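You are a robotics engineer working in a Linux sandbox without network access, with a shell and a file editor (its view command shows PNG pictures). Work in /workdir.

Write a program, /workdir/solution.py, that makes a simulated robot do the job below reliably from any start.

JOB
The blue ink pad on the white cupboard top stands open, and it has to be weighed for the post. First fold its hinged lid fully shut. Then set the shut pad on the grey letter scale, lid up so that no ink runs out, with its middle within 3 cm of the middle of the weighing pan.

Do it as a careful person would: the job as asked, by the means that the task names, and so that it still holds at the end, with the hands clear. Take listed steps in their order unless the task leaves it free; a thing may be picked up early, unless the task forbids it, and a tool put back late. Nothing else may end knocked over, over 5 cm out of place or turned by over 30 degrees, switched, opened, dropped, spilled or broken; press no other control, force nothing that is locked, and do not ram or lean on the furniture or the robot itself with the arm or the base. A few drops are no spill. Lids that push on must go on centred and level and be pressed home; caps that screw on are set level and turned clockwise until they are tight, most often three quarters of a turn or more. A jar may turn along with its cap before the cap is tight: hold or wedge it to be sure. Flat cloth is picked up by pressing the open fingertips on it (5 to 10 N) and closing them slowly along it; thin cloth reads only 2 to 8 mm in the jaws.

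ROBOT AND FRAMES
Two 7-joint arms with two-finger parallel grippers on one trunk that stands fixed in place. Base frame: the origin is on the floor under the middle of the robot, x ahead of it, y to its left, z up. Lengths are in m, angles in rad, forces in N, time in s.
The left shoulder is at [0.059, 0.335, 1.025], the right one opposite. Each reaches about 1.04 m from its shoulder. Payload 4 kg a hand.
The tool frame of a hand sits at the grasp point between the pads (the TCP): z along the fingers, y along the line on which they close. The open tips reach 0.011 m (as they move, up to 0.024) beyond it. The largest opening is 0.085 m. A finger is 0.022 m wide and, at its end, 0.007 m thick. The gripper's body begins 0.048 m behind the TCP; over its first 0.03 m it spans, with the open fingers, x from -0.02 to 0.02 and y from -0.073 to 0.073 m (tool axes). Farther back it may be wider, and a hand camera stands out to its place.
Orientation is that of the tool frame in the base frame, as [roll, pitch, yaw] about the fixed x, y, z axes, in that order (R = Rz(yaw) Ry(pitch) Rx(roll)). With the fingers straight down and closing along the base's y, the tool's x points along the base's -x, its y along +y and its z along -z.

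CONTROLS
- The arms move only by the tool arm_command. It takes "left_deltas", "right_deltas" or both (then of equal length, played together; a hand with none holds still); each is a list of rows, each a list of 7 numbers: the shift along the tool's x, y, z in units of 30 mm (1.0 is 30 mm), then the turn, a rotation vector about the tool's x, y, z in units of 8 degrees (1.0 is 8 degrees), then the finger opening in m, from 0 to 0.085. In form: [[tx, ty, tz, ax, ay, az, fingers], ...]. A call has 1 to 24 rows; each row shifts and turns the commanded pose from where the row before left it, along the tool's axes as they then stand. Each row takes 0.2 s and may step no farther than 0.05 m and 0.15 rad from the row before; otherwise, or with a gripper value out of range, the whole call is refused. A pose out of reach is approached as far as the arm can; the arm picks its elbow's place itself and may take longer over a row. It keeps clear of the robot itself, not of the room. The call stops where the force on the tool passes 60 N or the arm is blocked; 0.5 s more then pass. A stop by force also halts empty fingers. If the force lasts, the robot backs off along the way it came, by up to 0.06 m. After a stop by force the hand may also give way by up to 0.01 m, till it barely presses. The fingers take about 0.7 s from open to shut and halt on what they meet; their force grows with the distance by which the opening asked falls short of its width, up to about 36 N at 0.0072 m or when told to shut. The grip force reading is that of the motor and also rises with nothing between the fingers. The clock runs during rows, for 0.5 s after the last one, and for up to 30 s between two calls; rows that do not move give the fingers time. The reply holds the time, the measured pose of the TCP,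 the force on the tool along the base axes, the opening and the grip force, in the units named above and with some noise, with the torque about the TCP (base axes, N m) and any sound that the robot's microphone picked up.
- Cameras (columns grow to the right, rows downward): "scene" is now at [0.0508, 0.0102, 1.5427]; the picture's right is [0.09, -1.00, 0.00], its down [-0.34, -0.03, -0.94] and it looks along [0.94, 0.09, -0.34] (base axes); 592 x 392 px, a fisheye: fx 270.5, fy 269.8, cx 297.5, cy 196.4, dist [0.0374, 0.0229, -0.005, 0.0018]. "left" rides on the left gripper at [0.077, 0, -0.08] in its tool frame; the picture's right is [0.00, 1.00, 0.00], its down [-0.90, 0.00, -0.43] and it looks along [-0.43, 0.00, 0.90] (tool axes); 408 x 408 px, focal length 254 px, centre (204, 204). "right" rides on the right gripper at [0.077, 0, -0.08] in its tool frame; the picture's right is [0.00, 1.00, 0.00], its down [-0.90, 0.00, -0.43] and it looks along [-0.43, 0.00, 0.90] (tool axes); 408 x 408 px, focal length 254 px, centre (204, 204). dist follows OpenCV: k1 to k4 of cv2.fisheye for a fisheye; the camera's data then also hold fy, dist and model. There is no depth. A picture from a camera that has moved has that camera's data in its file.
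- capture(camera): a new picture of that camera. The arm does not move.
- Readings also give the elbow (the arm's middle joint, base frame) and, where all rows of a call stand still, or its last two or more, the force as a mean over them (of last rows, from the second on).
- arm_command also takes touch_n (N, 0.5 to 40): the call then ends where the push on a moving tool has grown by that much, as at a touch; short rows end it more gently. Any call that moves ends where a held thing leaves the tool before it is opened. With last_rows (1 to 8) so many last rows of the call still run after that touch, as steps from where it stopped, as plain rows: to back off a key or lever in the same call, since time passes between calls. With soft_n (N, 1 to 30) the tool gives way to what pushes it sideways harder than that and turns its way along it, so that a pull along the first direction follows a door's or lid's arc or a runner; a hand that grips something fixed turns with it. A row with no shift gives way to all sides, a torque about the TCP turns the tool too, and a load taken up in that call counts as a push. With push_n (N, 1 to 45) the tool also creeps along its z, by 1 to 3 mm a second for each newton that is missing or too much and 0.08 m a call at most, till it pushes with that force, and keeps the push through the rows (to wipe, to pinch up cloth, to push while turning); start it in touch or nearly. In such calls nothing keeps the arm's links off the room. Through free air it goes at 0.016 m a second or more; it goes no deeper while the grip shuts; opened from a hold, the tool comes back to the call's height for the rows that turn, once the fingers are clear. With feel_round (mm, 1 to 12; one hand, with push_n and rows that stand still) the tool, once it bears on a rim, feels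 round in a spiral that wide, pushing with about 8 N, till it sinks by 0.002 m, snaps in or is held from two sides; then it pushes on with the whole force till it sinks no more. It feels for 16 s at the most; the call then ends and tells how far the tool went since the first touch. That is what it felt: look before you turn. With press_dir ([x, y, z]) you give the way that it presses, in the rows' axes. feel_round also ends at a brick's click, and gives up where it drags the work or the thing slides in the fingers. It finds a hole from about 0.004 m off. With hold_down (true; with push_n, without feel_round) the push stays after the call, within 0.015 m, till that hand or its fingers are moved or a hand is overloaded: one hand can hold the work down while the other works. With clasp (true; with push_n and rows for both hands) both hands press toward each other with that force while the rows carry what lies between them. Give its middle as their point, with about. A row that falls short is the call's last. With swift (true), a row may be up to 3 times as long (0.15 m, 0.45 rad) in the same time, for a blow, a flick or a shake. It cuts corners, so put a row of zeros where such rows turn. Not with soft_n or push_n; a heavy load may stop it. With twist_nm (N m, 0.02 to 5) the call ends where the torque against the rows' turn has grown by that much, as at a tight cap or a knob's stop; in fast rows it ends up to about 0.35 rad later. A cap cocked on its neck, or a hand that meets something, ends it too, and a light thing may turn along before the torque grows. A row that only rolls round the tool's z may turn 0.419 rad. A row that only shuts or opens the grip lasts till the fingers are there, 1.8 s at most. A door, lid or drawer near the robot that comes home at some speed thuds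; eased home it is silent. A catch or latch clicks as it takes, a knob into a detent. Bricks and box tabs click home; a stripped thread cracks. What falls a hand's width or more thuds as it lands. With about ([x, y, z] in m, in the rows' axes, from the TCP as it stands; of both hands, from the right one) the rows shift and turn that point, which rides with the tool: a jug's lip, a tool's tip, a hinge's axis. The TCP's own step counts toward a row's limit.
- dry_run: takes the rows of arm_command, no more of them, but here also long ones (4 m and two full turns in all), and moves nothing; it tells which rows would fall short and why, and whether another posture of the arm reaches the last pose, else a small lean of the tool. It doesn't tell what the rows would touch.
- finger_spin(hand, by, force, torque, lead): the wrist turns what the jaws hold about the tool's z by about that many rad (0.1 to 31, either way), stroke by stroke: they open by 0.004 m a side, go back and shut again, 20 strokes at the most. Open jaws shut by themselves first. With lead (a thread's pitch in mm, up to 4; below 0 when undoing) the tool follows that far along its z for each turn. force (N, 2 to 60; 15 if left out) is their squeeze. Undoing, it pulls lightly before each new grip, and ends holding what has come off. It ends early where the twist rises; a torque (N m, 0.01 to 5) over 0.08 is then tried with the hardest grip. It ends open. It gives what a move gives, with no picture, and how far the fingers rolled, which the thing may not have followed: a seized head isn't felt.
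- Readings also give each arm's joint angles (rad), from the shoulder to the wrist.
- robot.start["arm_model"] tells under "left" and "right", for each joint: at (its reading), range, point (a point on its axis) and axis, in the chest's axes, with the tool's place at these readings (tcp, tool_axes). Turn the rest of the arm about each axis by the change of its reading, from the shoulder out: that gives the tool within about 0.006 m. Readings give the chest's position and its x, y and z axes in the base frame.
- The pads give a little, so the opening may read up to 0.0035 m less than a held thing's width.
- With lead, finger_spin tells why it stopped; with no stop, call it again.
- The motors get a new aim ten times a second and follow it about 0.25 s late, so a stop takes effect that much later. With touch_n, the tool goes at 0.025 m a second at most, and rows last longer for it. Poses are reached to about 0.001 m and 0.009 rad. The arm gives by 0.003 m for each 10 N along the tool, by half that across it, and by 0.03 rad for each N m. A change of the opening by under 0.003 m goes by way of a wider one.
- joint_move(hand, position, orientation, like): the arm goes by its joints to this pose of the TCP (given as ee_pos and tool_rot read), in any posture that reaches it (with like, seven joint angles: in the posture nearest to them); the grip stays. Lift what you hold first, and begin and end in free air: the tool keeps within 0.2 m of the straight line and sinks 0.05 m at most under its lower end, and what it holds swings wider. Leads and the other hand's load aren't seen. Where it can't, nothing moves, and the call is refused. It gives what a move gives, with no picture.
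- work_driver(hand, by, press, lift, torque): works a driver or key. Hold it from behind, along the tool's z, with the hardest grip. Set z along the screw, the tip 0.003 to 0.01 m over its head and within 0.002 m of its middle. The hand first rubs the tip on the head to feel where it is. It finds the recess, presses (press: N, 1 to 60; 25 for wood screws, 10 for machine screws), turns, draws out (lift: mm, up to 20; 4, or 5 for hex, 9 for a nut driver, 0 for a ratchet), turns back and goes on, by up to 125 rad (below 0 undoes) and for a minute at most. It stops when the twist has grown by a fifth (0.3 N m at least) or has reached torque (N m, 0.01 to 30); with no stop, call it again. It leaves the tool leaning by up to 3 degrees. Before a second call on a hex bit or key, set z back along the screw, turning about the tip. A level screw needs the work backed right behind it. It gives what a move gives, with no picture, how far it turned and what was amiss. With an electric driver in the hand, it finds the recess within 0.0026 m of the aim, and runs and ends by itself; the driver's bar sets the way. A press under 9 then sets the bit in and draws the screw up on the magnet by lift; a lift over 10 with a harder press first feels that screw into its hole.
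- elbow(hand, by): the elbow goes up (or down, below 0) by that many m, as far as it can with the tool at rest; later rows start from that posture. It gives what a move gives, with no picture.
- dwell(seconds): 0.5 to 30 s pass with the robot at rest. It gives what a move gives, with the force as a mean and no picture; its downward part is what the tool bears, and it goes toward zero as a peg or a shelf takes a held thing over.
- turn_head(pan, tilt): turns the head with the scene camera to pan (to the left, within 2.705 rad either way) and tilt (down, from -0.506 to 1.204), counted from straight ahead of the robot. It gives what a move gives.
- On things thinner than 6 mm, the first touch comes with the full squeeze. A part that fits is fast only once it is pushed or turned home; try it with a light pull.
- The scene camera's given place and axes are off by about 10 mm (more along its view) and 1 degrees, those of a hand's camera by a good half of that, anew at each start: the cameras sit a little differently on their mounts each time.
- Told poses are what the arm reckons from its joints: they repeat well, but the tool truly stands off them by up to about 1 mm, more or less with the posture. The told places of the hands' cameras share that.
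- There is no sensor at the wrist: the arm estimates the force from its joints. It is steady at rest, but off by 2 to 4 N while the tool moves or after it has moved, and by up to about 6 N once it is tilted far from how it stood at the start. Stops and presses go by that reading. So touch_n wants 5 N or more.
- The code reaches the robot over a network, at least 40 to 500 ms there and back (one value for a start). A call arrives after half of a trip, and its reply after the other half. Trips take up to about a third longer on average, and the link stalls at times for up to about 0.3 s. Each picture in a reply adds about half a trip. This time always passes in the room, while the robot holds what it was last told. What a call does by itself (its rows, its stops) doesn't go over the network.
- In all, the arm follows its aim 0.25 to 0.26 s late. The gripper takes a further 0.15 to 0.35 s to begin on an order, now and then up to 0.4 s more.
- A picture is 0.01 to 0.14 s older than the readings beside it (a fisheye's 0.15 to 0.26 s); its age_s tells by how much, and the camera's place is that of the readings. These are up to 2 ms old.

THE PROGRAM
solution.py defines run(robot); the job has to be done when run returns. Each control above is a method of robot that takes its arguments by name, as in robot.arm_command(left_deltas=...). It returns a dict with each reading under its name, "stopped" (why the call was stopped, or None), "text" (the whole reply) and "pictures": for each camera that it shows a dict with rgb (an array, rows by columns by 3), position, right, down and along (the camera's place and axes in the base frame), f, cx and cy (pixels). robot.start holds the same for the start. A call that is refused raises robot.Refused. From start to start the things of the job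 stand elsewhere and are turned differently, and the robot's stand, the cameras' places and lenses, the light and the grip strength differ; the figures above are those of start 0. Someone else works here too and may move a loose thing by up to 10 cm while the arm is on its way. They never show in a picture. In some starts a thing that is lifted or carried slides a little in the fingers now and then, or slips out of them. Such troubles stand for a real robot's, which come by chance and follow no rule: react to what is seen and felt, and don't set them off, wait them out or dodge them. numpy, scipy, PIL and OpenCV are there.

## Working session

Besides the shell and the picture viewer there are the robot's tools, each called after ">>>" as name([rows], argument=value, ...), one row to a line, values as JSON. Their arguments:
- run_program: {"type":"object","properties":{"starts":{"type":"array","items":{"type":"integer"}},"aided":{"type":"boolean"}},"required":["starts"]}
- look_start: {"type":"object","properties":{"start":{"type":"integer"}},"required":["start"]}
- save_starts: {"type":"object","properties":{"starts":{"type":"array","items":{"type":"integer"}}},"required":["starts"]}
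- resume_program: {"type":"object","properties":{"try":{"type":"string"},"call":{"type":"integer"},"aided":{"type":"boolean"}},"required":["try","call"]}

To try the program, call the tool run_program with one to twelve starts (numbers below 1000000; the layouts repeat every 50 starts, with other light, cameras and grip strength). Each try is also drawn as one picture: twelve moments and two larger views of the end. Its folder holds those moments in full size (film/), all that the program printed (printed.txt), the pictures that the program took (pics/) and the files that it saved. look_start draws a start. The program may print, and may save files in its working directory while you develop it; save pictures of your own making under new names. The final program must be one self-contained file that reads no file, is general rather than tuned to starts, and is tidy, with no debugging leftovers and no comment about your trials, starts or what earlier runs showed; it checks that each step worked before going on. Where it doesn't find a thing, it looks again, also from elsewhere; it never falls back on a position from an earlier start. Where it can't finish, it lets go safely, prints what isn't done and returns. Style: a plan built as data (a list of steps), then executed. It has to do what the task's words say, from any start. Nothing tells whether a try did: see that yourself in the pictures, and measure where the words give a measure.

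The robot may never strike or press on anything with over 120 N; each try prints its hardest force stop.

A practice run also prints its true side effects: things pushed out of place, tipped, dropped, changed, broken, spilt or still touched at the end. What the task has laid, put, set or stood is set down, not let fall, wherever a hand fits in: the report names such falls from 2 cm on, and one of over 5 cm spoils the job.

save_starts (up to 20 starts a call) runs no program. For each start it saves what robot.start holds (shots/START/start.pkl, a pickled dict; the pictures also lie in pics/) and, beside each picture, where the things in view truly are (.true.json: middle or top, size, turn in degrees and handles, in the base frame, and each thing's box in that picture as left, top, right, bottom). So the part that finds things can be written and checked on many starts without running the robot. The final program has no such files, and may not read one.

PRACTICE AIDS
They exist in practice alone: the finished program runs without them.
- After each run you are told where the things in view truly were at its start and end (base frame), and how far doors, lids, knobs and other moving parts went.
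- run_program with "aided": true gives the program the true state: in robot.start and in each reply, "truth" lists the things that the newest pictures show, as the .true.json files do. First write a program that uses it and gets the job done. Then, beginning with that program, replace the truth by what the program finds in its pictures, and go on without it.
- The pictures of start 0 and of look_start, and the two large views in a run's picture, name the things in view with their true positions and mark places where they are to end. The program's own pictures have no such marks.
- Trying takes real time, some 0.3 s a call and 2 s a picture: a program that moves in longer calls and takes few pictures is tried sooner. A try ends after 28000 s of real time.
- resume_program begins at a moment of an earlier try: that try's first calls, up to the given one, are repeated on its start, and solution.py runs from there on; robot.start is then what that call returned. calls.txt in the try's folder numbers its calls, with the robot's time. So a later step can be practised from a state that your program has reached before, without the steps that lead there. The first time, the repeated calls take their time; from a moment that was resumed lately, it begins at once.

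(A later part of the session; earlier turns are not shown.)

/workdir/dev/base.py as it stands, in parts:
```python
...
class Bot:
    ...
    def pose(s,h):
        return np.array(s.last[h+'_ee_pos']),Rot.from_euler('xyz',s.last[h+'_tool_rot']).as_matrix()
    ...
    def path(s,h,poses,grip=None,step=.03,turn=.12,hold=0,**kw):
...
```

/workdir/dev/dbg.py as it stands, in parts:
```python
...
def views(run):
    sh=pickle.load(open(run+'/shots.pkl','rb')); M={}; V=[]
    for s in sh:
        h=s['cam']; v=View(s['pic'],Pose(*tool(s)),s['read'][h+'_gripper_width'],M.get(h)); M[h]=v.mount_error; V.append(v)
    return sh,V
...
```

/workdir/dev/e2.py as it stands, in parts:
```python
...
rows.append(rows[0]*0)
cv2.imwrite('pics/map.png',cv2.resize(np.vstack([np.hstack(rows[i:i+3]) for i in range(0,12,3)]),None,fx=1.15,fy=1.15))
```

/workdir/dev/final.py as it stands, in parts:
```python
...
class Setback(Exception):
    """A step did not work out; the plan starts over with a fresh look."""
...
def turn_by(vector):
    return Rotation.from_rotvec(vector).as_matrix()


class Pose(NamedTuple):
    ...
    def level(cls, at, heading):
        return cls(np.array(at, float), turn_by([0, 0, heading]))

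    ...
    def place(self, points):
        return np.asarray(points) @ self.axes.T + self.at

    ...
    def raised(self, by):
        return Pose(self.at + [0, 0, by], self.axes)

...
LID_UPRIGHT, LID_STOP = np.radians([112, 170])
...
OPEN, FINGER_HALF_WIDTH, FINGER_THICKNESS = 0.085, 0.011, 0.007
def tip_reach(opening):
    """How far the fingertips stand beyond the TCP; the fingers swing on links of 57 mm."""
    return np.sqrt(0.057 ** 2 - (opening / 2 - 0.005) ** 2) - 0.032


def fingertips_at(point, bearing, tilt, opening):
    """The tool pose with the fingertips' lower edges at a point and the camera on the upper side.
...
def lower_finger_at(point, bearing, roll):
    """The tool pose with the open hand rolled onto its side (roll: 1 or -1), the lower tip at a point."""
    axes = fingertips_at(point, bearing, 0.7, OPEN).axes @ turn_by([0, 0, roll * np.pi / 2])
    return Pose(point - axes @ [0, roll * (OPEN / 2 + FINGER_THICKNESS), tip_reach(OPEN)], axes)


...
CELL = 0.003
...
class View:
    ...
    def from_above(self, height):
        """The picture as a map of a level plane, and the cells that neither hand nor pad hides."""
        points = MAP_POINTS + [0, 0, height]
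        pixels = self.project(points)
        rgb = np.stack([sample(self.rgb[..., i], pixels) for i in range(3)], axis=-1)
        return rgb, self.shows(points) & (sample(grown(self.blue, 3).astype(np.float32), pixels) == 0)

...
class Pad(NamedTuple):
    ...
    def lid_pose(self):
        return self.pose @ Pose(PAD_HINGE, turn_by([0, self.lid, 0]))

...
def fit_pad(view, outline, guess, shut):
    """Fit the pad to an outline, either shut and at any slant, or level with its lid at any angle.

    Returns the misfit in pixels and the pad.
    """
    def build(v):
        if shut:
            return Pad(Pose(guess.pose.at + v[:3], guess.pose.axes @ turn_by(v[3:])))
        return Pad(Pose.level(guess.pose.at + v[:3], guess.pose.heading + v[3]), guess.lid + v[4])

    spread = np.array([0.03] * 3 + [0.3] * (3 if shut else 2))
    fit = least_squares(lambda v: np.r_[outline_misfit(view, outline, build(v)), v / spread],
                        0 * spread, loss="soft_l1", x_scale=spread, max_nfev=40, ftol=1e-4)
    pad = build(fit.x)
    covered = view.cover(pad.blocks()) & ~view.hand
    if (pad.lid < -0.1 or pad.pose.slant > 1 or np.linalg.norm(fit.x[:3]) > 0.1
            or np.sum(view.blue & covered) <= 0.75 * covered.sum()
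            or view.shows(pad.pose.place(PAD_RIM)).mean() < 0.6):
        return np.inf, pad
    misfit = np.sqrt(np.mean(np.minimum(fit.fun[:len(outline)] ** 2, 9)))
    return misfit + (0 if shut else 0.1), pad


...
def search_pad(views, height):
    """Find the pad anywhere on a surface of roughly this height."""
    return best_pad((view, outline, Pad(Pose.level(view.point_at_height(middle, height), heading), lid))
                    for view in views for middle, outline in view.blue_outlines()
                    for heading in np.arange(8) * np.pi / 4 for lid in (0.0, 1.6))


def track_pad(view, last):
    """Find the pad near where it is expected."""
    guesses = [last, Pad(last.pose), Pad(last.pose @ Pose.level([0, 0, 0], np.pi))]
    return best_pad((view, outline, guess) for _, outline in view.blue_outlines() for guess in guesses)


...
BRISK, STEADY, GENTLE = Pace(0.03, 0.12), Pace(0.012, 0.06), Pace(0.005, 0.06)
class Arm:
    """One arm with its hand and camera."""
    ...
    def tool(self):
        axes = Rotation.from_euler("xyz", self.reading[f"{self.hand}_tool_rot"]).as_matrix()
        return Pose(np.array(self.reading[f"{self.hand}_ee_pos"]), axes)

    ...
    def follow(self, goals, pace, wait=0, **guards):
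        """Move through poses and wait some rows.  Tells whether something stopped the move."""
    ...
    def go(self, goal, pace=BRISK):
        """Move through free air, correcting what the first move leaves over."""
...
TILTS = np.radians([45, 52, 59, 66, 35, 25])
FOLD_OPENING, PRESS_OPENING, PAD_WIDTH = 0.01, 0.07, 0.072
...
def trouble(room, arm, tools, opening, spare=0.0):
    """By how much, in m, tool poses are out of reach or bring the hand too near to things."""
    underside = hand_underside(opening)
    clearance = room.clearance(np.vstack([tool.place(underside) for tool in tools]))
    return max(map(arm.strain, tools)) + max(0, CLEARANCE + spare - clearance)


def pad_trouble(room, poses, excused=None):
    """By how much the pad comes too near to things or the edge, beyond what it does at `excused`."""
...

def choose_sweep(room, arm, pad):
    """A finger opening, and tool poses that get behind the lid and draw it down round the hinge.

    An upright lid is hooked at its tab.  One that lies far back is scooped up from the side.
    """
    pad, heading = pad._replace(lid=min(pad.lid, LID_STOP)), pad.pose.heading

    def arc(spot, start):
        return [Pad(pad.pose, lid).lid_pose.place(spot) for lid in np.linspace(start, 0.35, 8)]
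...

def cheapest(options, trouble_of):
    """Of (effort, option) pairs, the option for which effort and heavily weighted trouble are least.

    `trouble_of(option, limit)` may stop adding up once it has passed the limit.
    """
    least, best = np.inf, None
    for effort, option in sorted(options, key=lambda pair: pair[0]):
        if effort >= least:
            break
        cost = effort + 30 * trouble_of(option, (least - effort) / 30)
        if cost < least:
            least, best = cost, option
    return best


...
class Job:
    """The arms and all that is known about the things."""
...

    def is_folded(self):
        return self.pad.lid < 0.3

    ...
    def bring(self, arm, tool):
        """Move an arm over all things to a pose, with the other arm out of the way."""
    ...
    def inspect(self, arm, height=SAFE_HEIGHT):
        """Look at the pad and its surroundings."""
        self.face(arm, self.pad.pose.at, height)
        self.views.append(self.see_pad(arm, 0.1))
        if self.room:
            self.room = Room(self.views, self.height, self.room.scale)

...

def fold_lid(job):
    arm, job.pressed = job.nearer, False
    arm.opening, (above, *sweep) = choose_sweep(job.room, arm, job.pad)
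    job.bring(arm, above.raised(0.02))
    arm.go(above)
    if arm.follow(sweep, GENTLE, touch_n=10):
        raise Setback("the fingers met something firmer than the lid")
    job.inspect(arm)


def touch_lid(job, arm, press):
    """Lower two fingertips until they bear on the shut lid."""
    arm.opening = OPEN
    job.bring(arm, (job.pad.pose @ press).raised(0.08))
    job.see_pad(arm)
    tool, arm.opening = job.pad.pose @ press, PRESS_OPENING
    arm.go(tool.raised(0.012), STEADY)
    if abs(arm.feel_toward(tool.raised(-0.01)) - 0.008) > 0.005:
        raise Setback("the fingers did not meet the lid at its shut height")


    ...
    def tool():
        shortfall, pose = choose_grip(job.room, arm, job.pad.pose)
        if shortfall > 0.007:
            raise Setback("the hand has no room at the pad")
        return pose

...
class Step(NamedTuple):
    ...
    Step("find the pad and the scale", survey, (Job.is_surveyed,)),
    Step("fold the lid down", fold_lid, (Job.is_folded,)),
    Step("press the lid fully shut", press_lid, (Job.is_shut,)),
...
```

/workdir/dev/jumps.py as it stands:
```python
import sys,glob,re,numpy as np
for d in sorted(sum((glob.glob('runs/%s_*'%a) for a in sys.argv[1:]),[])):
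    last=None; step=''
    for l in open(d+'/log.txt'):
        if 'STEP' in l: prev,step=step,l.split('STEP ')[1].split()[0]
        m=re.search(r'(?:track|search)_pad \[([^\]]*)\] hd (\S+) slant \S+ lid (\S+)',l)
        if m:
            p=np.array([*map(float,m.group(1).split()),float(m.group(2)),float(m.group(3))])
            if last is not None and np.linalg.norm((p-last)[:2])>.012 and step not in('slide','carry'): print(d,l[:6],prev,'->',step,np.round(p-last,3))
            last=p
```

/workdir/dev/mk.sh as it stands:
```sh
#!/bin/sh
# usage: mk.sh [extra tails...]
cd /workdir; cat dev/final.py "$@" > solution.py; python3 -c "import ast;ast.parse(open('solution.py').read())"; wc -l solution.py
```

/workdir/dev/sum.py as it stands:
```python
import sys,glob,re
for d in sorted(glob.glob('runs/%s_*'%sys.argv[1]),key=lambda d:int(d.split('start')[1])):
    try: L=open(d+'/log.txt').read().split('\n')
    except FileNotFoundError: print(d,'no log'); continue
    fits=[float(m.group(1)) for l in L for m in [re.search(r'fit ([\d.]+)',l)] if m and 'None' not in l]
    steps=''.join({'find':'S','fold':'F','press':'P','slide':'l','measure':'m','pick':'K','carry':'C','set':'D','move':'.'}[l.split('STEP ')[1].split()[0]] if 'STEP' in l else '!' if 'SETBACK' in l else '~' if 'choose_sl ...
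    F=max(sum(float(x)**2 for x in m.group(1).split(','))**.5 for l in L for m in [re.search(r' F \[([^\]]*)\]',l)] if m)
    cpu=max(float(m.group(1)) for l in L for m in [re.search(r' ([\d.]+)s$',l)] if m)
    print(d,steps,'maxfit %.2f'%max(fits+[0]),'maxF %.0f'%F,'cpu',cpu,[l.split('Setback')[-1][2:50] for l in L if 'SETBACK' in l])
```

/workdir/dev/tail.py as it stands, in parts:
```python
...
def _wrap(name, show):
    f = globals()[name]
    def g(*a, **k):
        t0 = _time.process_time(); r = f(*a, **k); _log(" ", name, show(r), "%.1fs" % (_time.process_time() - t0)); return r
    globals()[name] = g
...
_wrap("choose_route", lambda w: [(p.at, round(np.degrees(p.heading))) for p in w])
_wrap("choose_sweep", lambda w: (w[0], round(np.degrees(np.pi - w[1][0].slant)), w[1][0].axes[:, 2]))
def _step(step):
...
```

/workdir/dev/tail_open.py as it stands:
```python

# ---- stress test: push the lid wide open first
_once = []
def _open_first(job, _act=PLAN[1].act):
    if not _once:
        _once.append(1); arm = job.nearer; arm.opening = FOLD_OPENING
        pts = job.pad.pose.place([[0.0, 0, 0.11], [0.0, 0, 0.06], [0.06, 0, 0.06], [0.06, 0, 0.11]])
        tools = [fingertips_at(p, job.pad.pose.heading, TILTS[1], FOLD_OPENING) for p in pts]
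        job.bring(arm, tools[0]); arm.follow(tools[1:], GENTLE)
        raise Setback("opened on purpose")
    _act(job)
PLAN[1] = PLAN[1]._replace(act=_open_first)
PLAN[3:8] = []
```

```bash
cd /workdir; for s in 75 55; do echo == $s; grep -A9 "choose_sweep" runs/021_start$s/log.txt | head -$((s==75?10:20)) | cut -c1-200; done; echo == 58; grep -v "   move" runs/021_start58/log.txt | sed -n 14,36p | cut -c1-150; ls runs/021_start75/film
```

```text
== 75
  69.2   choose_sweep (0.085, 40, array([ 0.3985,  0.5062, -0.7648])) 0.0s
  74.7    move right [ 0.7979 -0.3023  0.939 ] err 1.1mm 0.007 F [-1.3, 3.1, -0.6] w 0.0849 q [-0.2  0.9 -0.1  1.  -0.7  1.  -0.2]  
  75.8    move right [ 0.7984 -0.3015  0.894 ] err 0.8mm 0.004 F [0.5, 1.6, 0.3] w 0.0849 q [-0.3  1.  -0.1  1.1 -0.7  0.9 -0.1]  
  76.7    move right [ 0.7985 -0.3013  0.8726] err 0.7mm 0.003 F [-1.3, 2.0, -0.6] w 0.0849 q [-0.3  1.  -0.1  1.1 -0.7  0.9 -0. ]  
  87.6    move right [ 0.682  -0.2663  0.8874] err 1.1mm 0.005 F [-1.4, 2.2, -0.3] w 0.0849 q [-0.3  0.7 -0.3  1.6 -0.8  0.6  0.1] {'touch_n': 10} 
  88.6    move right [ 0.6812 -0.266   0.9385] err 0.9mm 0.002 F [-0.8, 1.5, -1.0] w 0.0849 q [-0.3  0.7 -0.2  1.6 -0.8  0.7  0. ]  
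  92.0    move right [ 0.609  -0.26    0.9392] err 0.8mm 0.004 F [-1.4, 1.5, -0.4] w 0.0849 q [-0.1  0.4 -0.2  2.1 -0.5 -0.2  0.5]  
  92.0 look 11 right ('truth', [0.672, -0.241, 0.807], 9.0, 0, 170.0)
  92.0   track_pad [ 0.6709 -0.2406  0.7988] hd 9.5 slant 0.0 lid 171.8 fit 0.44 0.2s
  92.0 STEP find the pad and the scale
== 55
  68.9   choose_sweep (0.085, 40, array([ 0.533 , -0.3618, -0.7648])) 0.0s
  72.5    move left [0.6882 0.0411 0.9399] err 0.5mm 0.003 F [-1.2, -1.5, 1.9] w 0.0851 q [ 0.4  0.6  0.   1.7 -0.6  0.1  0.6]  
  75.7    move left [0.8804 0.0683 0.9401] err 1.0mm 0.007 F [0.0, -2.0, 1.3] w 0.0851 q [ 0.4  1.1  0.5  0.7 -0.9  0.9 -0.8]  
  76.8    move left [0.8795 0.0682 0.8961] err 1.1mm 0.006 F [-1.3, -1.4, 2.1] w 0.0851 q [ 0.4  1.1  0.5  0.8 -0.9  0.8 -0.7]  
  77.6    move left [0.8799 0.0678 0.8765] err 1.7mm 0.006 F [-0.7, -4.7, 2.1] w 0.0851 q [ 0.4  1.1  0.4  0.8 -1.   0.7 -0.7]  
  78.4    move left [0.879  0.0688 0.8732] err 1.9mm 0.004 F [0.1, -1.8, 2.7] w 0.0851 q [ 0.4  1.1  0.4  0.8 -1.   0.7 -0.7]  
  79.2    move left [0.879  0.0687 0.8751] err 0.5mm 0.010 F [-0.1, -2.9, 0.0] w 0.0851 q [ 0.4  1.1  0.4  0.8 -0.9  0.7 -0.7]  
  81.5    move left [0.882  0.068  0.8562] err 128.3mm 0.021 F [1.3, -2.7, 1.5] w 0.0851 q [ 0.4  1.1  0.4  0.9 -1.   0.7 -0.6] {'touch_n': 10} stopped in row 9 (left hand): the force on the tool chan
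  81.5 SETBACK Setback('the fingers met something firmer than the lid')
  82.7    move left [0.8821 0.0682 0.9388] err 1.6mm 0.005 F [-0.5, -1.5, 1.1] w 0.0851 q [ 0.4  1.1  0.5  0.8 -0.9  0.8 -0.8]  
--
 102.1   choose_sweep (0.085, 40, array([ 0.5334, -0.3612, -0.7648])) 0.0s
 105.6    move left [0.69   0.0404 0.9406] err 0.2mm 0.002 F [-0.8, -1.3, 1.8] w 0.0851 q [ 0.4  0.6  0.   1.7 -0.4  0.1  0.4]  
 108.8    move left [0.8801 0.0687 0.9413] err 0.9mm 0.004 F [0.2, -3.0, 1.0] w 0.0851 q [ 0.4  1.1  0.4  0.7 -0.8  0.8 -0.8]  
 109.8    move left [0.8799 0.0698 0.8951] err 0.6mm 0.007 F [-1.1, -1.6, 1.3] w 0.0851 q [ 0.4  1.1  0.4  0.8 -0.9  0.7 -0.8]  
 110.6    move left [0.8802 0.0688 0.8784] err 3.1mm 0.008 F [-1.2, -2.4, 4.0] w 0.0851 q [ 0.3  1.1  0.4  0.8 -0.9  0.7 -0.7]  
 111.3    move left [0.8785 0.0693 0.8725] err 3.1mm 0.007 F [0.0, -3.6, 1.1] w 0.0851 q [ 0.4  1.1  0.4  0.8 -0.9  0.7 -0.7]  
 112.1    move left [0.8801 0.0691 0.8757] err 0.6mm 0.006 F [1.0, -2.3, 1.4] w 0.0851 q [ 0.4  1.1  0.4  0.8 -0.9  0.7 -0.7]  
 114.5    move left [0.8824 0.0681 0.8549] err 128.7mm 0.021 F [-0.4, -0.7, 1.5] w 0.0851 q [ 0.3  1.1  0.3  0.8 -0.9  0.6 -0.7] {'touch_n': 10} stopped in row 9 (left hand): the force on the tool cha
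 114.5 SETBACK Setback('the fingers met something firmer than the lid')
== 58
  48.3 STEP find the pad and the scale
  50.3 look 6 left ('truth', [0.883, -0.238, 0.807], 0.0, 0, 170.0)
  53.9 look 7 right ('truth', [0.883, -0.238, 0.807], 0.0, 0, 170.0)
  55.3 look 8 left ('truth', [0.883, -0.238, 0.807], 0.0, 0, 170.0)
  56.8 look 9 right ('truth', [0.883, -0.238, 0.807], 0.0, 0, 170.0)
  56.8   search_pad [ 0.9005 -0.1412  0.8672] hd -133.7 slant 50.6 lid 0.0 fit 0.28 3.7s
  64.9 look 10 right ('truth', [0.883, -0.238, 0.807], 0.0, 0, 170.0)
  64.9   track_pad [ 0.8972 -0.2131  0.8805] hd 89.5 slant 38.7 lid 0.0 fit 1.19 0.1s
  64.9   find_scale (array([0.906 , 0.1403, 0.8174]), -0.2) 1.9s
  64.9 STEP press the lid fully shut
  72.4 look 11 right ('truth', [0.883, -0.238, 0.807], 0.0, 0, 170.0)
  72.4   track_pad None fit 1.29 0.1s
  72.4 SETBACK Setback('the pad is not where it was expected')
  73.6 STEP find the pad and the scale
  75.7 look 12 left ('truth', [0.883, -0.238, 0.807], 0.0, 0, 170.0)
  80.1 look 13 right ('truth', [0.883, -0.238, 0.807], 0.0, 0, 170.0)
  81.7 look 14 left ('truth', [0.883, -0.238, 0.807], 0.0, 0, 170.0)
  83.2 look 15 right ('truth', [0.883, -0.238, 0.807], 0.0, 0, 170.0)
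  83.2   search_pad [ 0.9005 -0.1425  0.8655] hd -132.3 slant 50.7 lid 0.0 fit 0.25 3.5s
  91.1 look 16 right ('truth', [0.883, -0.238, 0.807], 0.0, 0, 170.0)
  91.1   track_pad [ 0.8975 -0.2133  0.8799] hd 89.3 slant 38.1 lid 0.0 fit 1.19 0.2s
  91.1   find_scale (array([0.9058, 0.1407, 0.8174]), 0.3) 1.8s
  91.1 STEP press the lid fully shut
00_0s.png
01_30s.png
02_51s.png
03_82s.png
04_101s.png
05_134s.png
06_164s.png
07_215s.png
08_254s.png
09_325s.png
10_387s.png
11_457s.png
```

View /workdir/runs/021_start75/film.png

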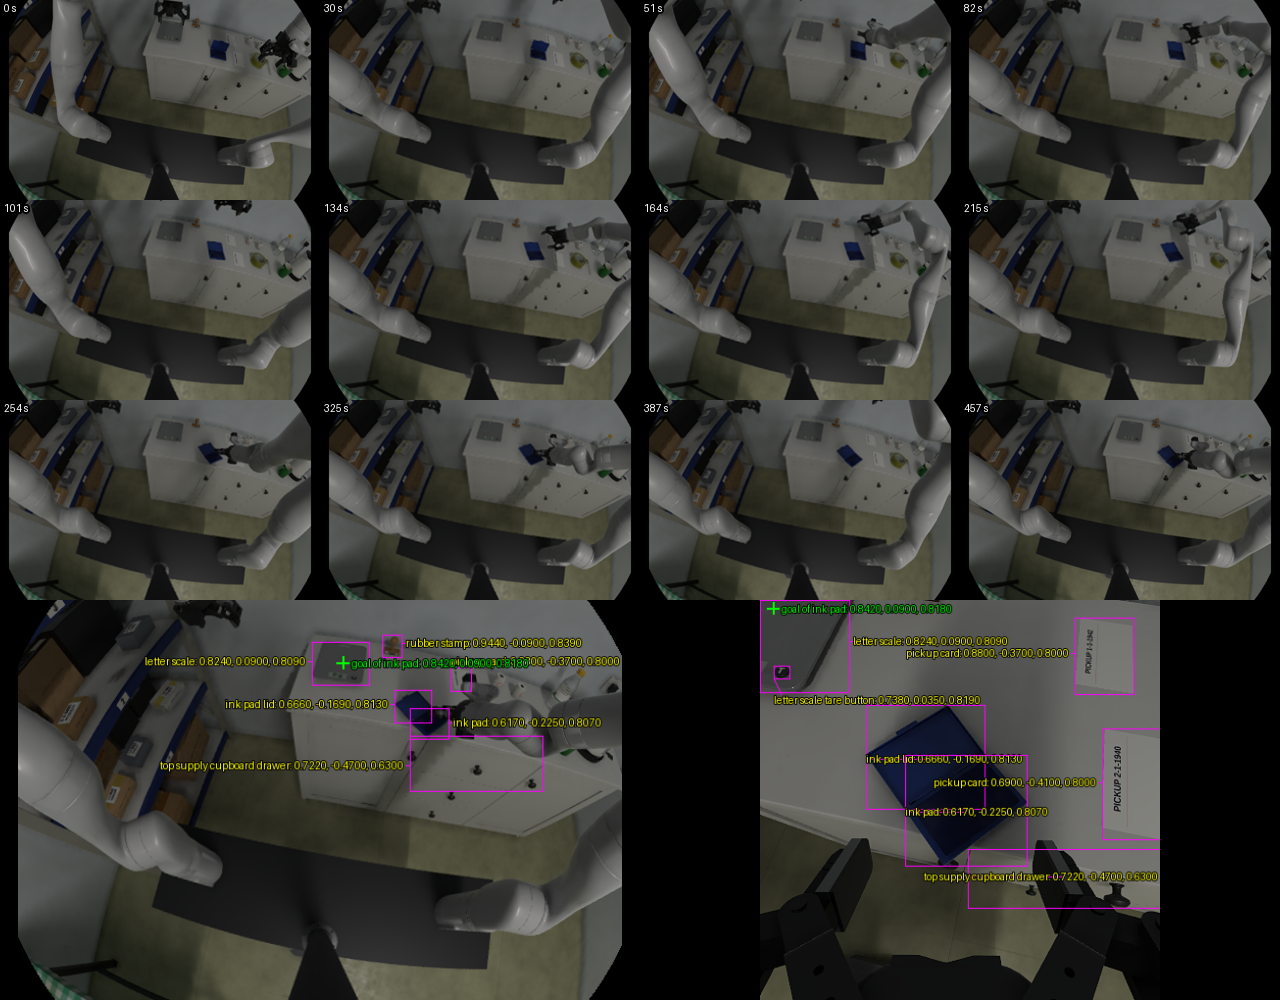

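```bash
cd /workdir; cat > dev/tail_replay.py <<'E'

def lower_finger_at(point, bearing, roll):
    axes = fingertips_at(point, bearing, 1.0, OPEN).axes @ turn_by([0, 0, roll * np.pi / 2])
    return Pose(point - axes @ [0, roll * (OPEN / 2 + FINGER_THICKNESS), tip_reach(OPEN)], axes)
def run(robot):
    np.set_printoptions(precision=4, suppress=True)
    arm = Arm(robot, "right")
    pad = Pad(Pose.level([0.678, -0.252, 0.7988], 0), LID_STOP)
    side, swing = -1, 0.9
    beside = pad.lid_pose.place([-0.066, 0.075 * side, 0.019])
    pts = [beside + [0, 0, .1], beside + [0, 0, 0.03], beside] + [Pad(pad.pose, lid).lid_pose.place([-0.066, 0.038 * side, 0.019]) for lid in np.linspace(pad.lid, 0.35, 8)]
    def show():
        t = {x["name"]: x for x in robot.capture(camera="scene")["truth"]}
        p = t.get("ink pad"); print(round(arm.reading["clock"], 1), arm.tool.place([0, .0495, tip_reach(OPEN)]), arm.reading["right_contact_force"], arm.reading["stopped"], p and (p["centre"], p["yaw"], p["tilt"]), t.get("ink pad lid", {}).get("now"))
    for i, p in enumerate(pts):
        q = lower_finger_at(p, -side * swing, -side)
        if i < 2: arm.go(q)
        else: arm.follow([q], GENTLE, touch_n=10); show()
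        if i in (2, 3, 4): robot.capture(camera="right")
E
dev/mk.sh dev/tail_replay.py
```

```text
1047 solution.py
```

>>> resume_program(try="021_start75", call=34, aided=true)

```text
start 75: the program ran to its end; ended at 93 s after 23 calls; force stops 0; side effects: none; picture: runs/022_start75/film.png
truly, at the start (base frame, m): ink pad lid middle [0.723, -0.252, 0.848], turned to 95.1 degrees (shut 0.0, open 170.0); ink pad middle [0.678, -0.252, 0.807], turned -90.0 degrees; letter scale pan top [0.842, 0.09, 0.818], turned -90.0 degrees; letter scale tare button middle [0.738, 0.035, 0.819], slid to -0.0 (shut 0.0, open 0.002); letter scale middle [0.824, 0.09, 0.809], turned -90.0 degrees; pickup card middle [0.69, -0.41, 0.8], turned 0.0 degrees
truly, at the end (base frame, m): ink pad lid middle [0.747, -0.227, 0.813], turned to 170.0 degrees (shut 0.0, open 170.0); ink pad middle [0.673, -0.24, 0.807], turned -80.0 degrees; letter scale pan top [0.842, 0.09, 0.818], turned -90.0 degrees; pickup card middle [0.69, -0.41, 0.8], turned 0.0 degrees; pickup card middle [0.88, -0.37, 0.8], turned 0.0 degrees; new tape roll middle [0.708, -0.56, 0.824], turned 0.0 degrees; letter scale tare button middle [0.738, 0.035, 0.819], slid to -0.0 (shut 0.0, open 0.002); top supply cupboard drawer middle [0.722, -0.47, 0.63], slid to 0.0 (shut 0.0, open 0.308); rubber stamp middle [0.944, -0.09, 0.839], turned -90.0 degrees; full paper roll middle [0.898, -0.52, 0.828], turned -90.0 degrees; full paper roll middle [0.878, -0.61, 0.828], turned -60.0 degrees; teaspoon middle [0.698, -0.665, 0.807], turned 3.0 degrees; letter scale middle [0.824, 0.09, 0.809], turned -90.0 degrees
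truly, parts that move: ink pad lid turns from 0 (shut) to 170 (open) degrees: 95.1 at the start, 95.1 to 170 on the way, 170 at the end; letter scale tare button slides from 0 (shut) to 2 (open) mm: -0 at the start, -0 to -0 on the way, -0 at the end; top supply cupboard drawer slides from 0 (shut) to 308 (open) mm: 0 at the start, 0 to 0 on the way, 0 at the end
75.5 [ 0.7829 -0.3271  0.8031] [0.1, 2.8, 1.0] None ([0.679, -0.252, 0.807], -90.0, 0) 170.0
78.1 [ 0.7832 -0.29    0.8028] [-0.2, 2.4, 0.5] None ([0.675, -0.244, 0.807], -84.0, 0) 168.1
80.3 [ 0.7816 -0.2903  0.8289] [-0.5, 2.6, -1.5] None ([0.675, -0.243, 0.807], -82.0, 0) 147.8
82.6 [ 0.7701 -0.2905  0.8502] [-0.6, 1.8, -1.1] None ([0.674, -0.241, 0.807], -81.0, 0) 128.6
84.6 [ 0.7508 -0.2902  0.8693] [0.6, 2.3, -1.6] None ([0.673, -0.24, 0.807], -80.0, 0) 170.0
86.7 [ 0.7275 -0.2897  0.8777] [-0.3, 2.8, -1.5] None ([0.673, -0.24, 0.807], -80.0, 0) 170.0
88.7 [ 0.7019 -0.2906  0.8771] [0.0, 1.9, -0.8] None ([0.673, -0.24, 0.807], -80.0, 0) 170.0
90.7 [ 0.6786 -0.2909  0.8679] [-0.8, 2.1, -0.9] None ([0.673, -0.24, 0.807], -80.0, 0) 170.0
92.8 [ 0.6591 -0.2889  0.8508] [-0.8, 1.5, -2.2] None ([0.673, -0.24, 0.807], -80.0, 0) 170.0
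```

```bash
cd /workdir; sed -i 's/\[Pad(pad.pose, lid).lid_pose.place(\[-0.066, 0.038 \* side, 0.019\]) for lid in np.linspace(pad.lid, 0.35, 8)\]/[Pad(pad.pose, lid).lid_pose.place([-0.066, y * side, 0.019]) for lid, y in zip(np.linspace(pad.lid, 0.35, 8), [.048, .04, .028, .016, .01, .01, .01, .01])]/; /if i in (2, 3, 4)/d' dev/tail_replay.py; dev/mk.sh dev/tail_replay.py
```

```text
1046 solution.py
```

>>> resume_program(try="021_start75", call=34, aided=true)

```text
start 75: the program ran to its end; ended at 93 s after 21 calls; force stops 0; side effects: none; picture: runs/023_start75/film.png
truly, at the start (base frame, m): ink pad lid middle [0.723, -0.252, 0.848], turned to 95.1 degrees (shut 0.0, open 170.0); ink pad middle [0.678, -0.252, 0.807], turned -90.0 degrees; letter scale pan top [0.842, 0.09, 0.818], turned -90.0 degrees; letter scale tare button middle [0.738, 0.035, 0.819], slid to -0.0 (shut 0.0, open 0.002); letter scale middle [0.824, 0.09, 0.809], turned -90.0 degrees; pickup card middle [0.69, -0.41, 0.8], turned 0.0 degrees
truly, at the end (base frame, m): ink pad lid middle [0.665, -0.221, 0.815], turned to -0.0 degrees (shut 0.0, open 170.0); ink pad middle [0.666, -0.221, 0.807], turned -69.0 degrees; letter scale pan top [0.842, 0.09, 0.818], turned -90.0 degrees; pickup card middle [0.69, -0.41, 0.8], turned 0.0 degrees; pickup card middle [0.88, -0.37, 0.8], turned 0.0 degrees; letter scale tare button middle [0.738, 0.035, 0.819], slid to -0.0 (shut 0.0, open 0.002); new tape roll middle [0.708, -0.56, 0.824], turned 0.0 degrees; rubber stamp middle [0.944, -0.09, 0.839], turned -90.0 degrees; top supply cupboard drawer middle [0.722, -0.47, 0.63], slid to 0.0 (shut 0.0, open 0.308); full paper roll middle [0.898, -0.52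, 0.828], turned -90.0 degrees; letter scale middle [0.824, 0.09, 0.809], turned -90.0 degrees; full paper roll middle [0.878, -0.61, 0.828], turned -60.0 degrees; teaspoon middle [0.698, -0.665, 0.807], turned 3.0 degrees
truly, parts that move: ink pad lid turns from 0 (shut) to 170 (open) degrees: 95.1 at the start, -0 to 170 on the way, -0 at the end; letter scale tare button slides from 0 (shut) to 2 (open) mm: -0 at the start, -0 to -0 on the way, -0 at the end; top supply cupboard drawer slides from 0 (shut) to 308 (open) mm: 0 at the start, 0 to 0 on the way, 0 at the end
76.3 [ 0.7833 -0.3269  0.8024] [0.3, 1.5, 1.0] None ([0.679, -0.252, 0.807], -90.0, 0) 170.0
78.3 [ 0.7835 -0.3002  0.8034] [-0.2, 2.4, 0.1] None ([0.677, -0.249, 0.807], -87.0, 0) 168.2
80.4 [ 0.7811 -0.2916  0.8283] [-0.5, 2.7, -1.4] None ([0.676, -0.244, 0.807], -84.0, 0) 145.2
82.4 [ 0.7702 -0.28    0.8511] [-0.6, 1.0, -1.4] None ([0.674, -0.238, 0.807], -78.0, 0) 123.0
84.5 [ 0.7512 -0.2682  0.868 ] [0.0, 1.0, -1.0] None ([0.67, -0.229, 0.807], -72.0, 0) 101.6
86.5 [ 0.7275 -0.2624  0.8787] [-0.6, 2.7, -0.8] None ([0.667, -0.222, 0.807], -69.0, 0) 80.3
88.5 [ 0.7009 -0.2621  0.8765] [0.2, 1.7, -1.2] None ([0.666, -0.221, 0.807], -69.0, 0) 0.2
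90.4 [ 0.6782 -0.2623  0.8677] [-1.1, 1.8, -1.1] None ([0.666, -0.221, 0.807], -69.0, 0) -0.0
92.4 [ 0.6603 -0.2618  0.8506] [-0.2, 1.7, -0.8] None ([0.666, -0.221, 0.807], -69.0, 0) -0.0
```

```bash
cd /workdir; python3 - <<'E'
p='dev/final.py'; s=open(p).read()
def rep(a,b):
    global s
    assert s.count(a)==1,(s.count(a),a); s=s.replace(a,b)
rep("axes = fingertips_at(point, bearing, 0.7, OPEN).axes","axes = fingertips_at(point, bearing, 1.0, OPEN).axes")
i=s.index('def choose_sweep'); j=s.index('def cheapest')
s=s[:i]+'''def choose_hook(room, arm, pad):
    """Tool poses that hook the fingertips behind the lid's tab and draw it down round the hinge."""
    behind = pad.lid_pose.place([[-0.1, 0, 0.022], [-0.074, 0, 0.022]])
    arc = [Pad(pad.pose, lid).lid_pose.place([-0.068, 0, 0]) for lid in np.linspace(pad.lid + 0.17, 0.35, 8)]
    sweeps = ([fingertips_at(point, pad.pose.heading, tilt, FOLD_OPENING) for point in [*behind, *arc]]
              for tilt in TILTS)
    return min(sweeps, key=lambda sweep: max(map(arm.strain, sweep))
               + trouble(room, arm, sweep[-1:], FOLD_OPENING))


def choose_scoop(room, arms, pad):
    """The least trouble, an arm and tool poses that lift a lid lying far back from its side.

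    The pad gives way sideways as the lid comes up, so the finger follows it inward.
    """
    lids = np.linspace(min(pad.lid, LID_STOP), 1.0, 6)
    options = []
    for swing, side, arm in product((0.9, 1.2, 0.6), (-1, 1), arms):
        points = [Pad(pad.pose, lid).lid_pose.place([-0.066, side * aside, 0.019])
                  for lid, aside in zip([lids[0], *lids], (0.075, 0.048, 0.04, 0.028, 0.016, 0.01, 0.01))]
        sweep = [lower_finger_at(point, pad.pose.heading - side * swing, -side) for point in points]
        shoved = [pad.pose @ Pose.level([ahead, -side * 0.025, 0], 0) for ahead in (0, 0.07)]
        shortfall = trouble(room, arm, sweep, OPEN) + pad_trouble(room, shoved, pad.pose)
        options.append((shortfall, arm, [sweep[0].raised(0.03), *sweep]))
    return min(options, key=lambda option: option[0])


'''+s[j:]
i=s.index('def fold_lid'); j=s.index('def touch_lid')
s=s[:i]+'''def sweep_lid(job, arm, opening, sweep):
    arm.opening, job.pressed = opening, False
    job.bring(arm, sweep[0].raised(0.02))
    arm.go(sweep[0])
    if arm.follow(sweep[1:], GENTLE, touch_n=10):
        raise Setback("the fingers met something firmer than the lid")
    job.inspect(arm)


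def raise_lid(job):
    shortfall, arm, sweep = choose_scoop(job.room, job.arms, job.pad)
    if shortfall > 0.015:
        raise Setback("the hand has no room beside the lid")
    sweep_lid(job, arm, OPEN, sweep)


def fold_lid(job):
    sweep_lid(job, job.nearer, FOLD_OPENING, choose_hook(job.room, job.nearer, job.pad))


'''+s[j:]
rep('''    def is_folded(self):
''','''    def is_raised(self):
        return self.pad.lid < LID_UPRIGHT

    def is_folded(self):
''')
rep('''    Step("fold the lid down",''','''    Step("raise the lid if it lies far back", raise_lid, (Job.is_raised,)),
    Step("fold the lid down",''')
rep("pad.pose.slant > 1 or","pad.pose.slant > 0.55 or")
rep("for lid in (0.0, 1.6))","for lid in (0.0, 1.6, LID_STOP))")
rep("guesses = [last, Pad(last.pose), Pad(last.pose @ Pose.level([0, 0, 0], np.pi))]","guesses = [last, Pad(last.pose), Pad(last.pose @ Pose.level([0, 0, 0], np.pi))]")
open(p,'w').write(s)
t=open('dev/tail.py').read().replace('_wrap("choose_sweep", lambda w: (w[0], round(np.degrees(np.pi - w[1][0].slant)), w[1][0].axes[:, 2]))','_wrap("choose_hook", lambda w: round(np.degrees(np.pi - w[0].slant))); _wrap("choose_scoop", lambda w: (w[0], w[1].hand, w[2][0].axes[:, 2]))'); open('dev/tail.py','w').write(t)
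t=open('dev/tail_open.py').read().replace('PLAN[1]','PLAN[2]').replace('PLAN[3:8] = []','ROUNDS = 5'); open('dev/tail_open.py','w').write(t)
t=open('dev/sum.py').read().replace("'fold':'F'","'raise':'R','fold':'F'"); open('dev/sum.py','w').write(t)
E
dev/mk.sh dev/tail.py dev/tail_open.py
```

```text
1101 solution.py
```

>>> run_program(starts=[75,55,61,58,68], aided=true)

```text
start 75: the program ran to its end; ended at 244 s after 145 calls; force stops 0; side effects: none; picture: runs/024_start75/film.png
truly, at the start (base frame, m): ink pad lid middle [0.723, -0.252, 0.848], turned to 95.1 degrees (shut 0.0, open 170.0); ink pad middle [0.678, -0.252, 0.807], turned -90.0 degrees; letter scale pan top [0.842, 0.09, 0.818], turned -90.0 degrees; letter scale tare button middle [0.738, 0.035, 0.819], slid to -0.0 (shut 0.0, open 0.002); letter scale middle [0.824, 0.09, 0.809], turned -90.0 degrees; pickup card middle [0.69, -0.41, 0.8], turned 0.0 degrees
truly, at the end (base frame, m): ink pad lid middle [0.846, 0.092, 0.833], turned to -0.0 degrees (shut 0.0, open 170.0); ink pad middle [0.847, 0.092, 0.825], turned -29.0 degrees; letter scale pan top [0.842, 0.09, 0.818], turned -90.0 degrees; pickup card middle [0.69, -0.41, 0.8], turned 0.0 degrees; new tape roll middle [0.708, -0.56, 0.824], turned 0.0 degrees
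truly, parts that move: ink pad lid turns from 0 (shut) to 170 (open) degrees: 95.1 at the start, -0 to 170 on the way, -0 at the end; letter scale tare button slides from 0 (shut) to 2 (open) mm: -0 at the start, -0 to -0 on the way, -0 at the end; top supply cupboard drawer slides from 0 (shut) to 308 (open) mm: 0 at the start, 0 to 0 on the way, 0 at the end; left supply cupboard door turns from 0 (shut) to 108 (open) degrees: 0 at the start, 0 to 0 on the way, 0 at the end
Could not fold the lid down: opened on purpose.
Could not pick the pad up: the pad slipped out of the fingers.
Could not carry the pad over the pan: the pad slipped out of the fingers.
Done: the pad is shut and lies 3 mm from the middle of the pan.

start 55: the program ran to its end; ended at 164 s after 91 calls; force stops 0; side effects: none; picture: runs/024_start55/film.png
truly, at the start (base frame, m): ink pad lid middle [0.779, 0.011, 0.848], turned to 95.1 degrees (shut 0.0, open 170.0); ink pad middle [0.734, 0.011, 0.807], turned -90.0 degrees; letter scale pan top [0.806, 0.216, 0.818], turned -90.0 degrees; letter scale tare button middle [0.702, 0.161, 0.819], slid to -0.0 (shut 0.0, open 0.002); letter scale middle [0.788, 0.216, 0.809], turned -90.0 degrees
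truly, at the end (base frame, m): ink pad lid middle [0.807, 0.218, 0.833], turned to -0.0 degrees (shut 0.0, open 170.0); ink pad middle [0.807, 0.219, 0.825], turned -20.0 degrees; letter scale pan top [0.806, 0.216, 0.818], turned -90.0 degrees; pickup card middle [0.74, -0.36, 0.8], turned 0.0 degrees; new tape roll middle [0.758, -0.51, 0.824], turned 0.0 degrees; letter scale tare button middle [0.702, 0.161, 0.819], slid to -0.0 (shut 0.0, open 0.002); letter scale middle [0.788, 0.216, 0.809], turned -90.0 degrees
truly, parts that move: ink pad lid turns from 0 (shut) to 170 (open) degrees: 95.1 at the start, -0 to 170 on the way, -0 at the end; letter scale tare button slides from 0 (shut) to 2 (open) mm: -0 at the start, -0 to -0 on the way, -0 at the end; left supply cupboard door turns from 0 (shut) to 108 (open) degrees: 0 at the start, 0 to 0 on the way, 0 at the end
Could not fold the lid down: opened on purpose.
Done: the pad is shut and lies 1 mm from the middle of the pan.

start 61: the program ran to its end; ended at 203 s after 114 calls; force stops 0; side effects: none; picture: runs/024_start61/film.png
truly, at the start (base frame, m): ink pad lid middle [0.689, -0.201, 0.848], turned to 95.1 degrees (shut 0.0, open 170.0); ink pad middle [0.644, -0.201, 0.807], turned -90.0 degrees; letter scale pan top [0.756, 0.001, 0.818], turned -90.0 degrees; letter scale tare button middle [0.652, -0.054, 0.819], slid to -0.0 (shut 0.0, open 0.002); letter scale middle [0.738, 0.001, 0.809], turned -90.0 degrees; pickup card middle [0.69, -0.41, 0.8], turned 0.0 degrees
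truly, at the end (base frame, m): ink pad lid middle [0.759, 0.002, 0.833], turned to -0.0 degrees (shut 0.0, open 170.0); ink pad middle [0.759, 0.003, 0.825], turned -37.0 degrees; letter scale pan top [0.756, 0.001, 0.818], turned -90.0 degrees; pickup card middle [0.69, -0.41, 0.8], turned 0.0 degrees; new tape roll middle [0.708, -0.56, 0.824], turned 0.0 degrees; letter scale tare button middle [0.652, -0.054, 0.819], slid to -0.0 (shut 0.0, open 0.002)
truly, parts that move: ink pad lid turns from 0 (shut) to 170 (open) degrees: 95.1 at the start, -0 to 170 on the way, -0 at the end; letter scale tare button slides from 0 (shut) to 2 (open) mm: -0 at the start, -0 to -0 on the way, -0 at the end; top supply cupboard drawer slides from 0 (shut) to 308 (open) mm: 0 at the start, 0 to 0 on the way, 0 at the end; left supply cupboard door turns from 0 (shut) to 108 (open) degrees: 0 at the start, 0 to 0 on the way, 0 at the end
Could not fold the lid down: opened on purpose.
Could not pick the pad up: the pad is not where it was expected.
Done: the pad is shut and lies 1 mm from the middle of the pan.

start 58: the program ran to its end; ended at 135 s after 69 calls; force stops 0; side effects: none; picture: runs/024_start58/film.png
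truly, at the start (base frame, m): ink pad lid middle [0.922, -0.237, 0.848], turned to 95.1 degrees (shut 0.0, open 170.0); ink pad middle [0.877, -0.237, 0.807], turned -90.0 degrees; letter scale pan top [0.903, 0.14, 0.818], turned -90.0 degrees; pickup card middle [0.79, -0.36, 0.8], turned 0.0 degrees; letter scale tare button middle [0.799, 0.085, 0.819], slid to -0.0 (shut 0.0, open 0.002)
truly, at the end (base frame, m): ink pad lid middle [0.962, -0.238, 0.813], turned to 170.0 degrees (shut 0.0, open 170.0); ink pad middle [0.887, -0.238, 0.807], turned -90.0 degrees; letter scale pan top [0.903, 0.14, 0.818], turned -90.0 degrees; pickup card middle [0.79, -0.36, 0.8], turned 0.0 degrees; pickup card middle [0.982, -0.32, 0.8], turned -1.0 degrees; new tape roll middle [0.808, -0.51, 0.824], turned 0.0 degrees; rubber stamp middle [1.005, -0.04, 0.839], turned -90.0 degrees; full paper roll middle [0.998, -0.47, 0.828], turned -90.0 degrees; letter scale tare button middle [0.799, 0.085, 0.819], slid to -0.0 (shut 0.0, open 0.002); top supply cupboard drawer middle [0.822, -0.42, 0.63], slid to 0.0 (shut 0.0, open 0.308); full paper roll middle [0.978, -0.56, 0.828], turned -60.0 degrees; teaspoon middle [0.798, -0.615, 0.807], turned 3.0 degrees; letter scale middle [0.885, 0.14, 0.809], turned -90.0 degrees
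truly, parts that move: ink pad lid turns from 0 (shut) to 170 (open) degrees: 95.1 at the start, 95.1 to 170 on the way, 170 at the end; letter scale tare button slides from 0 (shut) to 2 (open) mm: -0 at the start, -0 to -0 on the way, -0 at the end; top supply cupboard drawer slides from 0 (shut) to 308 (open) mm: 0 at the start, 0 to 0 on the way, 0 at the end
Could not fold the lid down: opened on purpose.
Could not raise the lid if it lies far back: the hand has no room beside the lid.
Could not raise the lid if it lies far back: the hand has no room beside the lid.
Could not raise the lid if it lies far back: the hand has no room beside the lid.
Could not raise the lid if it lies far back: the hand has no room beside the lid.
Not done: raise the lid if it lies far back; fold the lid down; press the lid fully shut; slide the pad to where it can be taken; measure the pan from close by; pick the pad up; carry the pad over the pan; set the pad on the middle of the pan; move the hands clear.

start 68: the program ran to its end; ended at 143 s after 88 calls; force stops 0; side effects: none; picture: runs/024_start68/film.png
truly, at the start (base frame, m): ink pad lid middle [0.79, -0.089, 0.848], turned to 95.1 degrees (shut 0.0, open 170.0); ink pad middle [0.745, -0.089, 0.807], turned -90.0 degrees; letter scale pan top [0.806, 0.214, 0.818], turned -90.0 degrees; letter scale tare button middle [0.702, 0.159, 0.819], slid to -0.0 (shut 0.0, open 0.002)
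truly, at the end (base frame, m): ink pad lid middle [0.808, 0.217, 0.833], turned to -0.0 degrees (shut 0.0, open 170.0); ink pad middle [0.809, 0.218, 0.825], turned -20.0 degrees; letter scale pan top [0.806, 0.214, 0.818], turned -90.0 degrees; pickup card middle [0.74, -0.36, 0.8], turned 0.0 degrees; new tape roll middle [0.758, -0.51, 0.824], turned 0.0 degrees; letter scale tare button middle [0.702, 0.159, 0.819], slid to -0.0 (shut 0.0, open 0.002); letter scale middle [0.788, 0.214, 0.809], turned -90.0 degrees
truly, parts that move: ink pad lid turns from 0 (shut) to 170 (open) degrees: 95.1 at the start, -0 to 170 on the way, -0 at the end; letter scale tare button slides from 0 (shut) to 2 (open) mm: -0 at the start, -0 to -0 on the way, -0 at the end; top supply cupboard drawer slides from 0 (shut) to 308 (open) mm: 0 at the start, 0 to 0 on the way, 0 at the end; left supply cupboard door turns from 0 (shut) to 108 (open) degrees: 0 at the start, 0 to 0 on the way, 0 at the end
Could not fold the lid down: opened on purpose.
Done: the pad is shut and lies 1 mm from the middle of the pan.
```

```bash
cd /workdir; python3 dev/sum.py 024; grep -h choose_scoop runs/024_*/log.txt | cut -c1-140; grep -v "   move" runs/024_start61/log.txt | grep -B9 -A11 "not where" | cut -c1-120; python3 dev/jumps.py 024
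```

```text
runs/024_start55 SSRFPmKCD. maxfit 0.72 maxF 5 cpu 5.1 []
runs/024_start58 SSR!SR!SR!SR! maxfit 0.53 maxF 6 cpu 5.2 ["the hand has no room beside the lid')", "the hand has no room beside the lid')", "the hand has no room beside the lid')", "the hand has no room beside the lid')"]
runs/024_start61 SSRPl~mK!SmKCD. maxfit 0.44 maxF 13 cpu 6.7 ["the pad is not where it was expected')"]
runs/024_start68 SSRPmKCD. maxfit 0.40 maxF 5 cpu 4.4 []
runs/024_start75 SSRPmK!SmKC!SmKCD. maxfit 0.42 maxF 4 cpu 5.9 ["the pad slipped out of the fingers')", "the pad slipped out of the fingers')"]
  67.4   choose_scoop (np.float64(0.00229570885138699), 'right', array([ 0.5271,  0.6559, -0.5403])) 0.0s
  67.2   choose_scoop (np.float64(0.032139449985782984), 'right', array([ 0.6912,  0.4798, -0.5403])) 0.0s
  90.3   choose_scoop (np.float64(0.03207516039995127), 'right', array([ 0.6916,  0.4794, -0.5403])) 0.0s
 110.9   choose_scoop (np.float64(0.031702293281811164), 'right', array([ 0.6915,  0.4795, -0.5403])) 0.0s
 134.9   choose_scoop (np.float64(0.03218063779124179), 'right', array([ 0.6916,  0.4793, -0.5403])) 0.0s
  72.7   choose_scoop (np.float64(0.0), 'right', array([ 0.5131,  0.6669, -0.5403])) 0.0s
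  69.0   choose_scoop (np.float64(0.0), 'right', array([ 0.5178,  0.6633, -0.5403])) 0.0s
  70.0   choose_scoop (np.float64(0.0), 'right', array([ 0.5235,  0.6588, -0.5403])) 0.0s
 117.6   track_pad [ 0.6422 -0.1861  0.7987] hd 22.6 slant 0.0 lid 0.0 fit 0.22 0.1s
 117.6 STEP measure the pan from close by
 126.6 look 16 left ('truth', [0.643, -0.187, 0.807], 22.0, 0, -0.0)
 126.6   find_scale (array([0.7596, 0.0034, 0.8167]), 0.7) 0.1s
 126.6 STEP pick the pad up
 131.5 look 17 left ('truth', [0.643, -0.187, 0.807], 22.0, 0, -0.0)
 131.5   track_pad [ 0.6446 -0.1878  0.8017] hd 22.4 slant 0.0 lid 0.0 fit 0.34 0.1s
 133.8 look 18 left ('truth', [0.663, -0.264, 0.807], 22.0, 0, -0.0)
 133.8   track_pad [ 0.6642 -0.2634  0.8018] hd 22.3 slant 0.0 lid 0.0 fit 0.44 0.1s
 133.8 SETBACK Setback('the pad is not where it was expected')
 136.2 STEP find the pad and the scale
 140.3 look 19 left ('truth', [0.663, -0.264, 0.807], 22.0, 0, -0.0)
 142.6 look 20 right ('truth', [0.663, -0.264, 0.807], 22.0, 0, -0.0)
 144.2 look 21 left ('truth', [0.663, -0.264, 0.807], 22.0, 0, -0.0)
 145.9 look 22 right ('truth', [0.663, -0.264, 0.807], 22.0, 0, -0.0)
 145.9   search_pad [ 0.6609 -0.2629  0.8022] hd 21.7 slant 7.3 lid 0.0 fit 0.25 4.6s
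 158.1 look 23 right ('truth', [0.663, -0.264, 0.807], 22.0, 0, -0.0)
 158.1   track_pad [ 0.6623 -0.2629  0.7979] hd 22.3 slant 0.0 lid 0.0 fit 0.36 0.1s
 158.1   find_scale (array([0.7568, 0.0055, 0.8167]), 0.6) 1.6s
 158.1 STEP measure the pan from close by
 166.7 look 24 left ('truth', [0.663, -0.264, 0.807], 22.0, 0, -0.0)
runs/024_start55   57.8 find -> find [ 1.40e-02 -0.00e+00 -5.00e-03 -6.00e-01  7.47e+01]
runs/024_start55   98.2 find -> raise [-1.300e-02  3.400e-02 -0.000e+00  2.390e+01 -1.088e+02]
runs/024_start61   93.6 find -> raise [-1.000e-02  3.100e-02 -1.000e-03  2.180e+01 -1.712e+02]
runs/024_start61  133.8 measure -> pick [ 0.02  -0.076  0.    -0.1    0.   ]
runs/024_start68   59.8 find -> find [ 1.70e-02  2.00e-03 -3.00e-03  0.00e+00  7.32e+01]
runs/024_start68   91.2 find -> raise [-1.000e-02  3.000e-02 -1.000e-03  2.120e+01 -1.707e+02]
runs/024_start75   59.3 find -> find [ 1.40e-02  1.00e-03 -0.00e+00  1.00e-01  7.59e+01]
runs/024_start75   91.0 find -> raise [-1.200e-02  3.100e-02 -2.000e-03  2.170e+01 -1.717e+02]
runs/024_start75  190.0 carry -> find [ 0.048  0.064 -0.037  7.5    0.   ]
```

```bash
cd /workdir; cat dev/data.py | head -40; cat > dev/e4.py <<'E'
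import sys; sys.path.insert(0,'dev')
from dbg import *
ims=[]
for run in ['runs/014_start75','runs/013_start58','runs/013_start67']:
    sh,V=views(run); acc=0;cnt=0
    for v in V[:6]:
        rgb,seen=v.from_above(0.8); acc=acc+rgb*seen[...,None]; cnt=cnt+seen
    im=(200*np.clip(acc/np.maximum(cnt,1)[...,None],0,1.25)).astype(np.uint8)[:,:,::-1].transpose(1,0,2)[::-1,::-1].copy()
    for x in np.arange(.5,1.21,.1):
        r=int(im.shape[0]-1-(x-.35)/CELL); cv2.line(im,(0,r),(12,r),(0,0,255),1); cv2.putText(im,'%.1f'%x,(14,r+4),0,.35,(0,0,255))
    ims.append(im)
cv2.imwrite('pics/map.png',np.hstack(ims))
E
python3 dev/e4.py
```

```text
import pickle,glob,numpy as np
from scipy.spatial.transform import Rotation as Rot
np.set_printoptions(precision=4, suppress=True, linewidth=170)
def load(pats=('runs/007_*','runs/009_*')):
    out={}
    for p in pats:
        for d in sorted(glob.glob(p)):
            try: out[d.split('/')[1]]=pickle.load(open(d+'/shots.pkl','rb'))
            except FileNotFoundError: pass
    return out
def tr(s,name):
    for t in s['truth'] or []:
        if t['name']==name: return t
def tool(s):
    h=s['cam']; r=s['read']
    return np.array(r[h+'_ee_pos']),Rot.from_euler('xyz',r[h+'_tool_rot']).as_matrix()
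```

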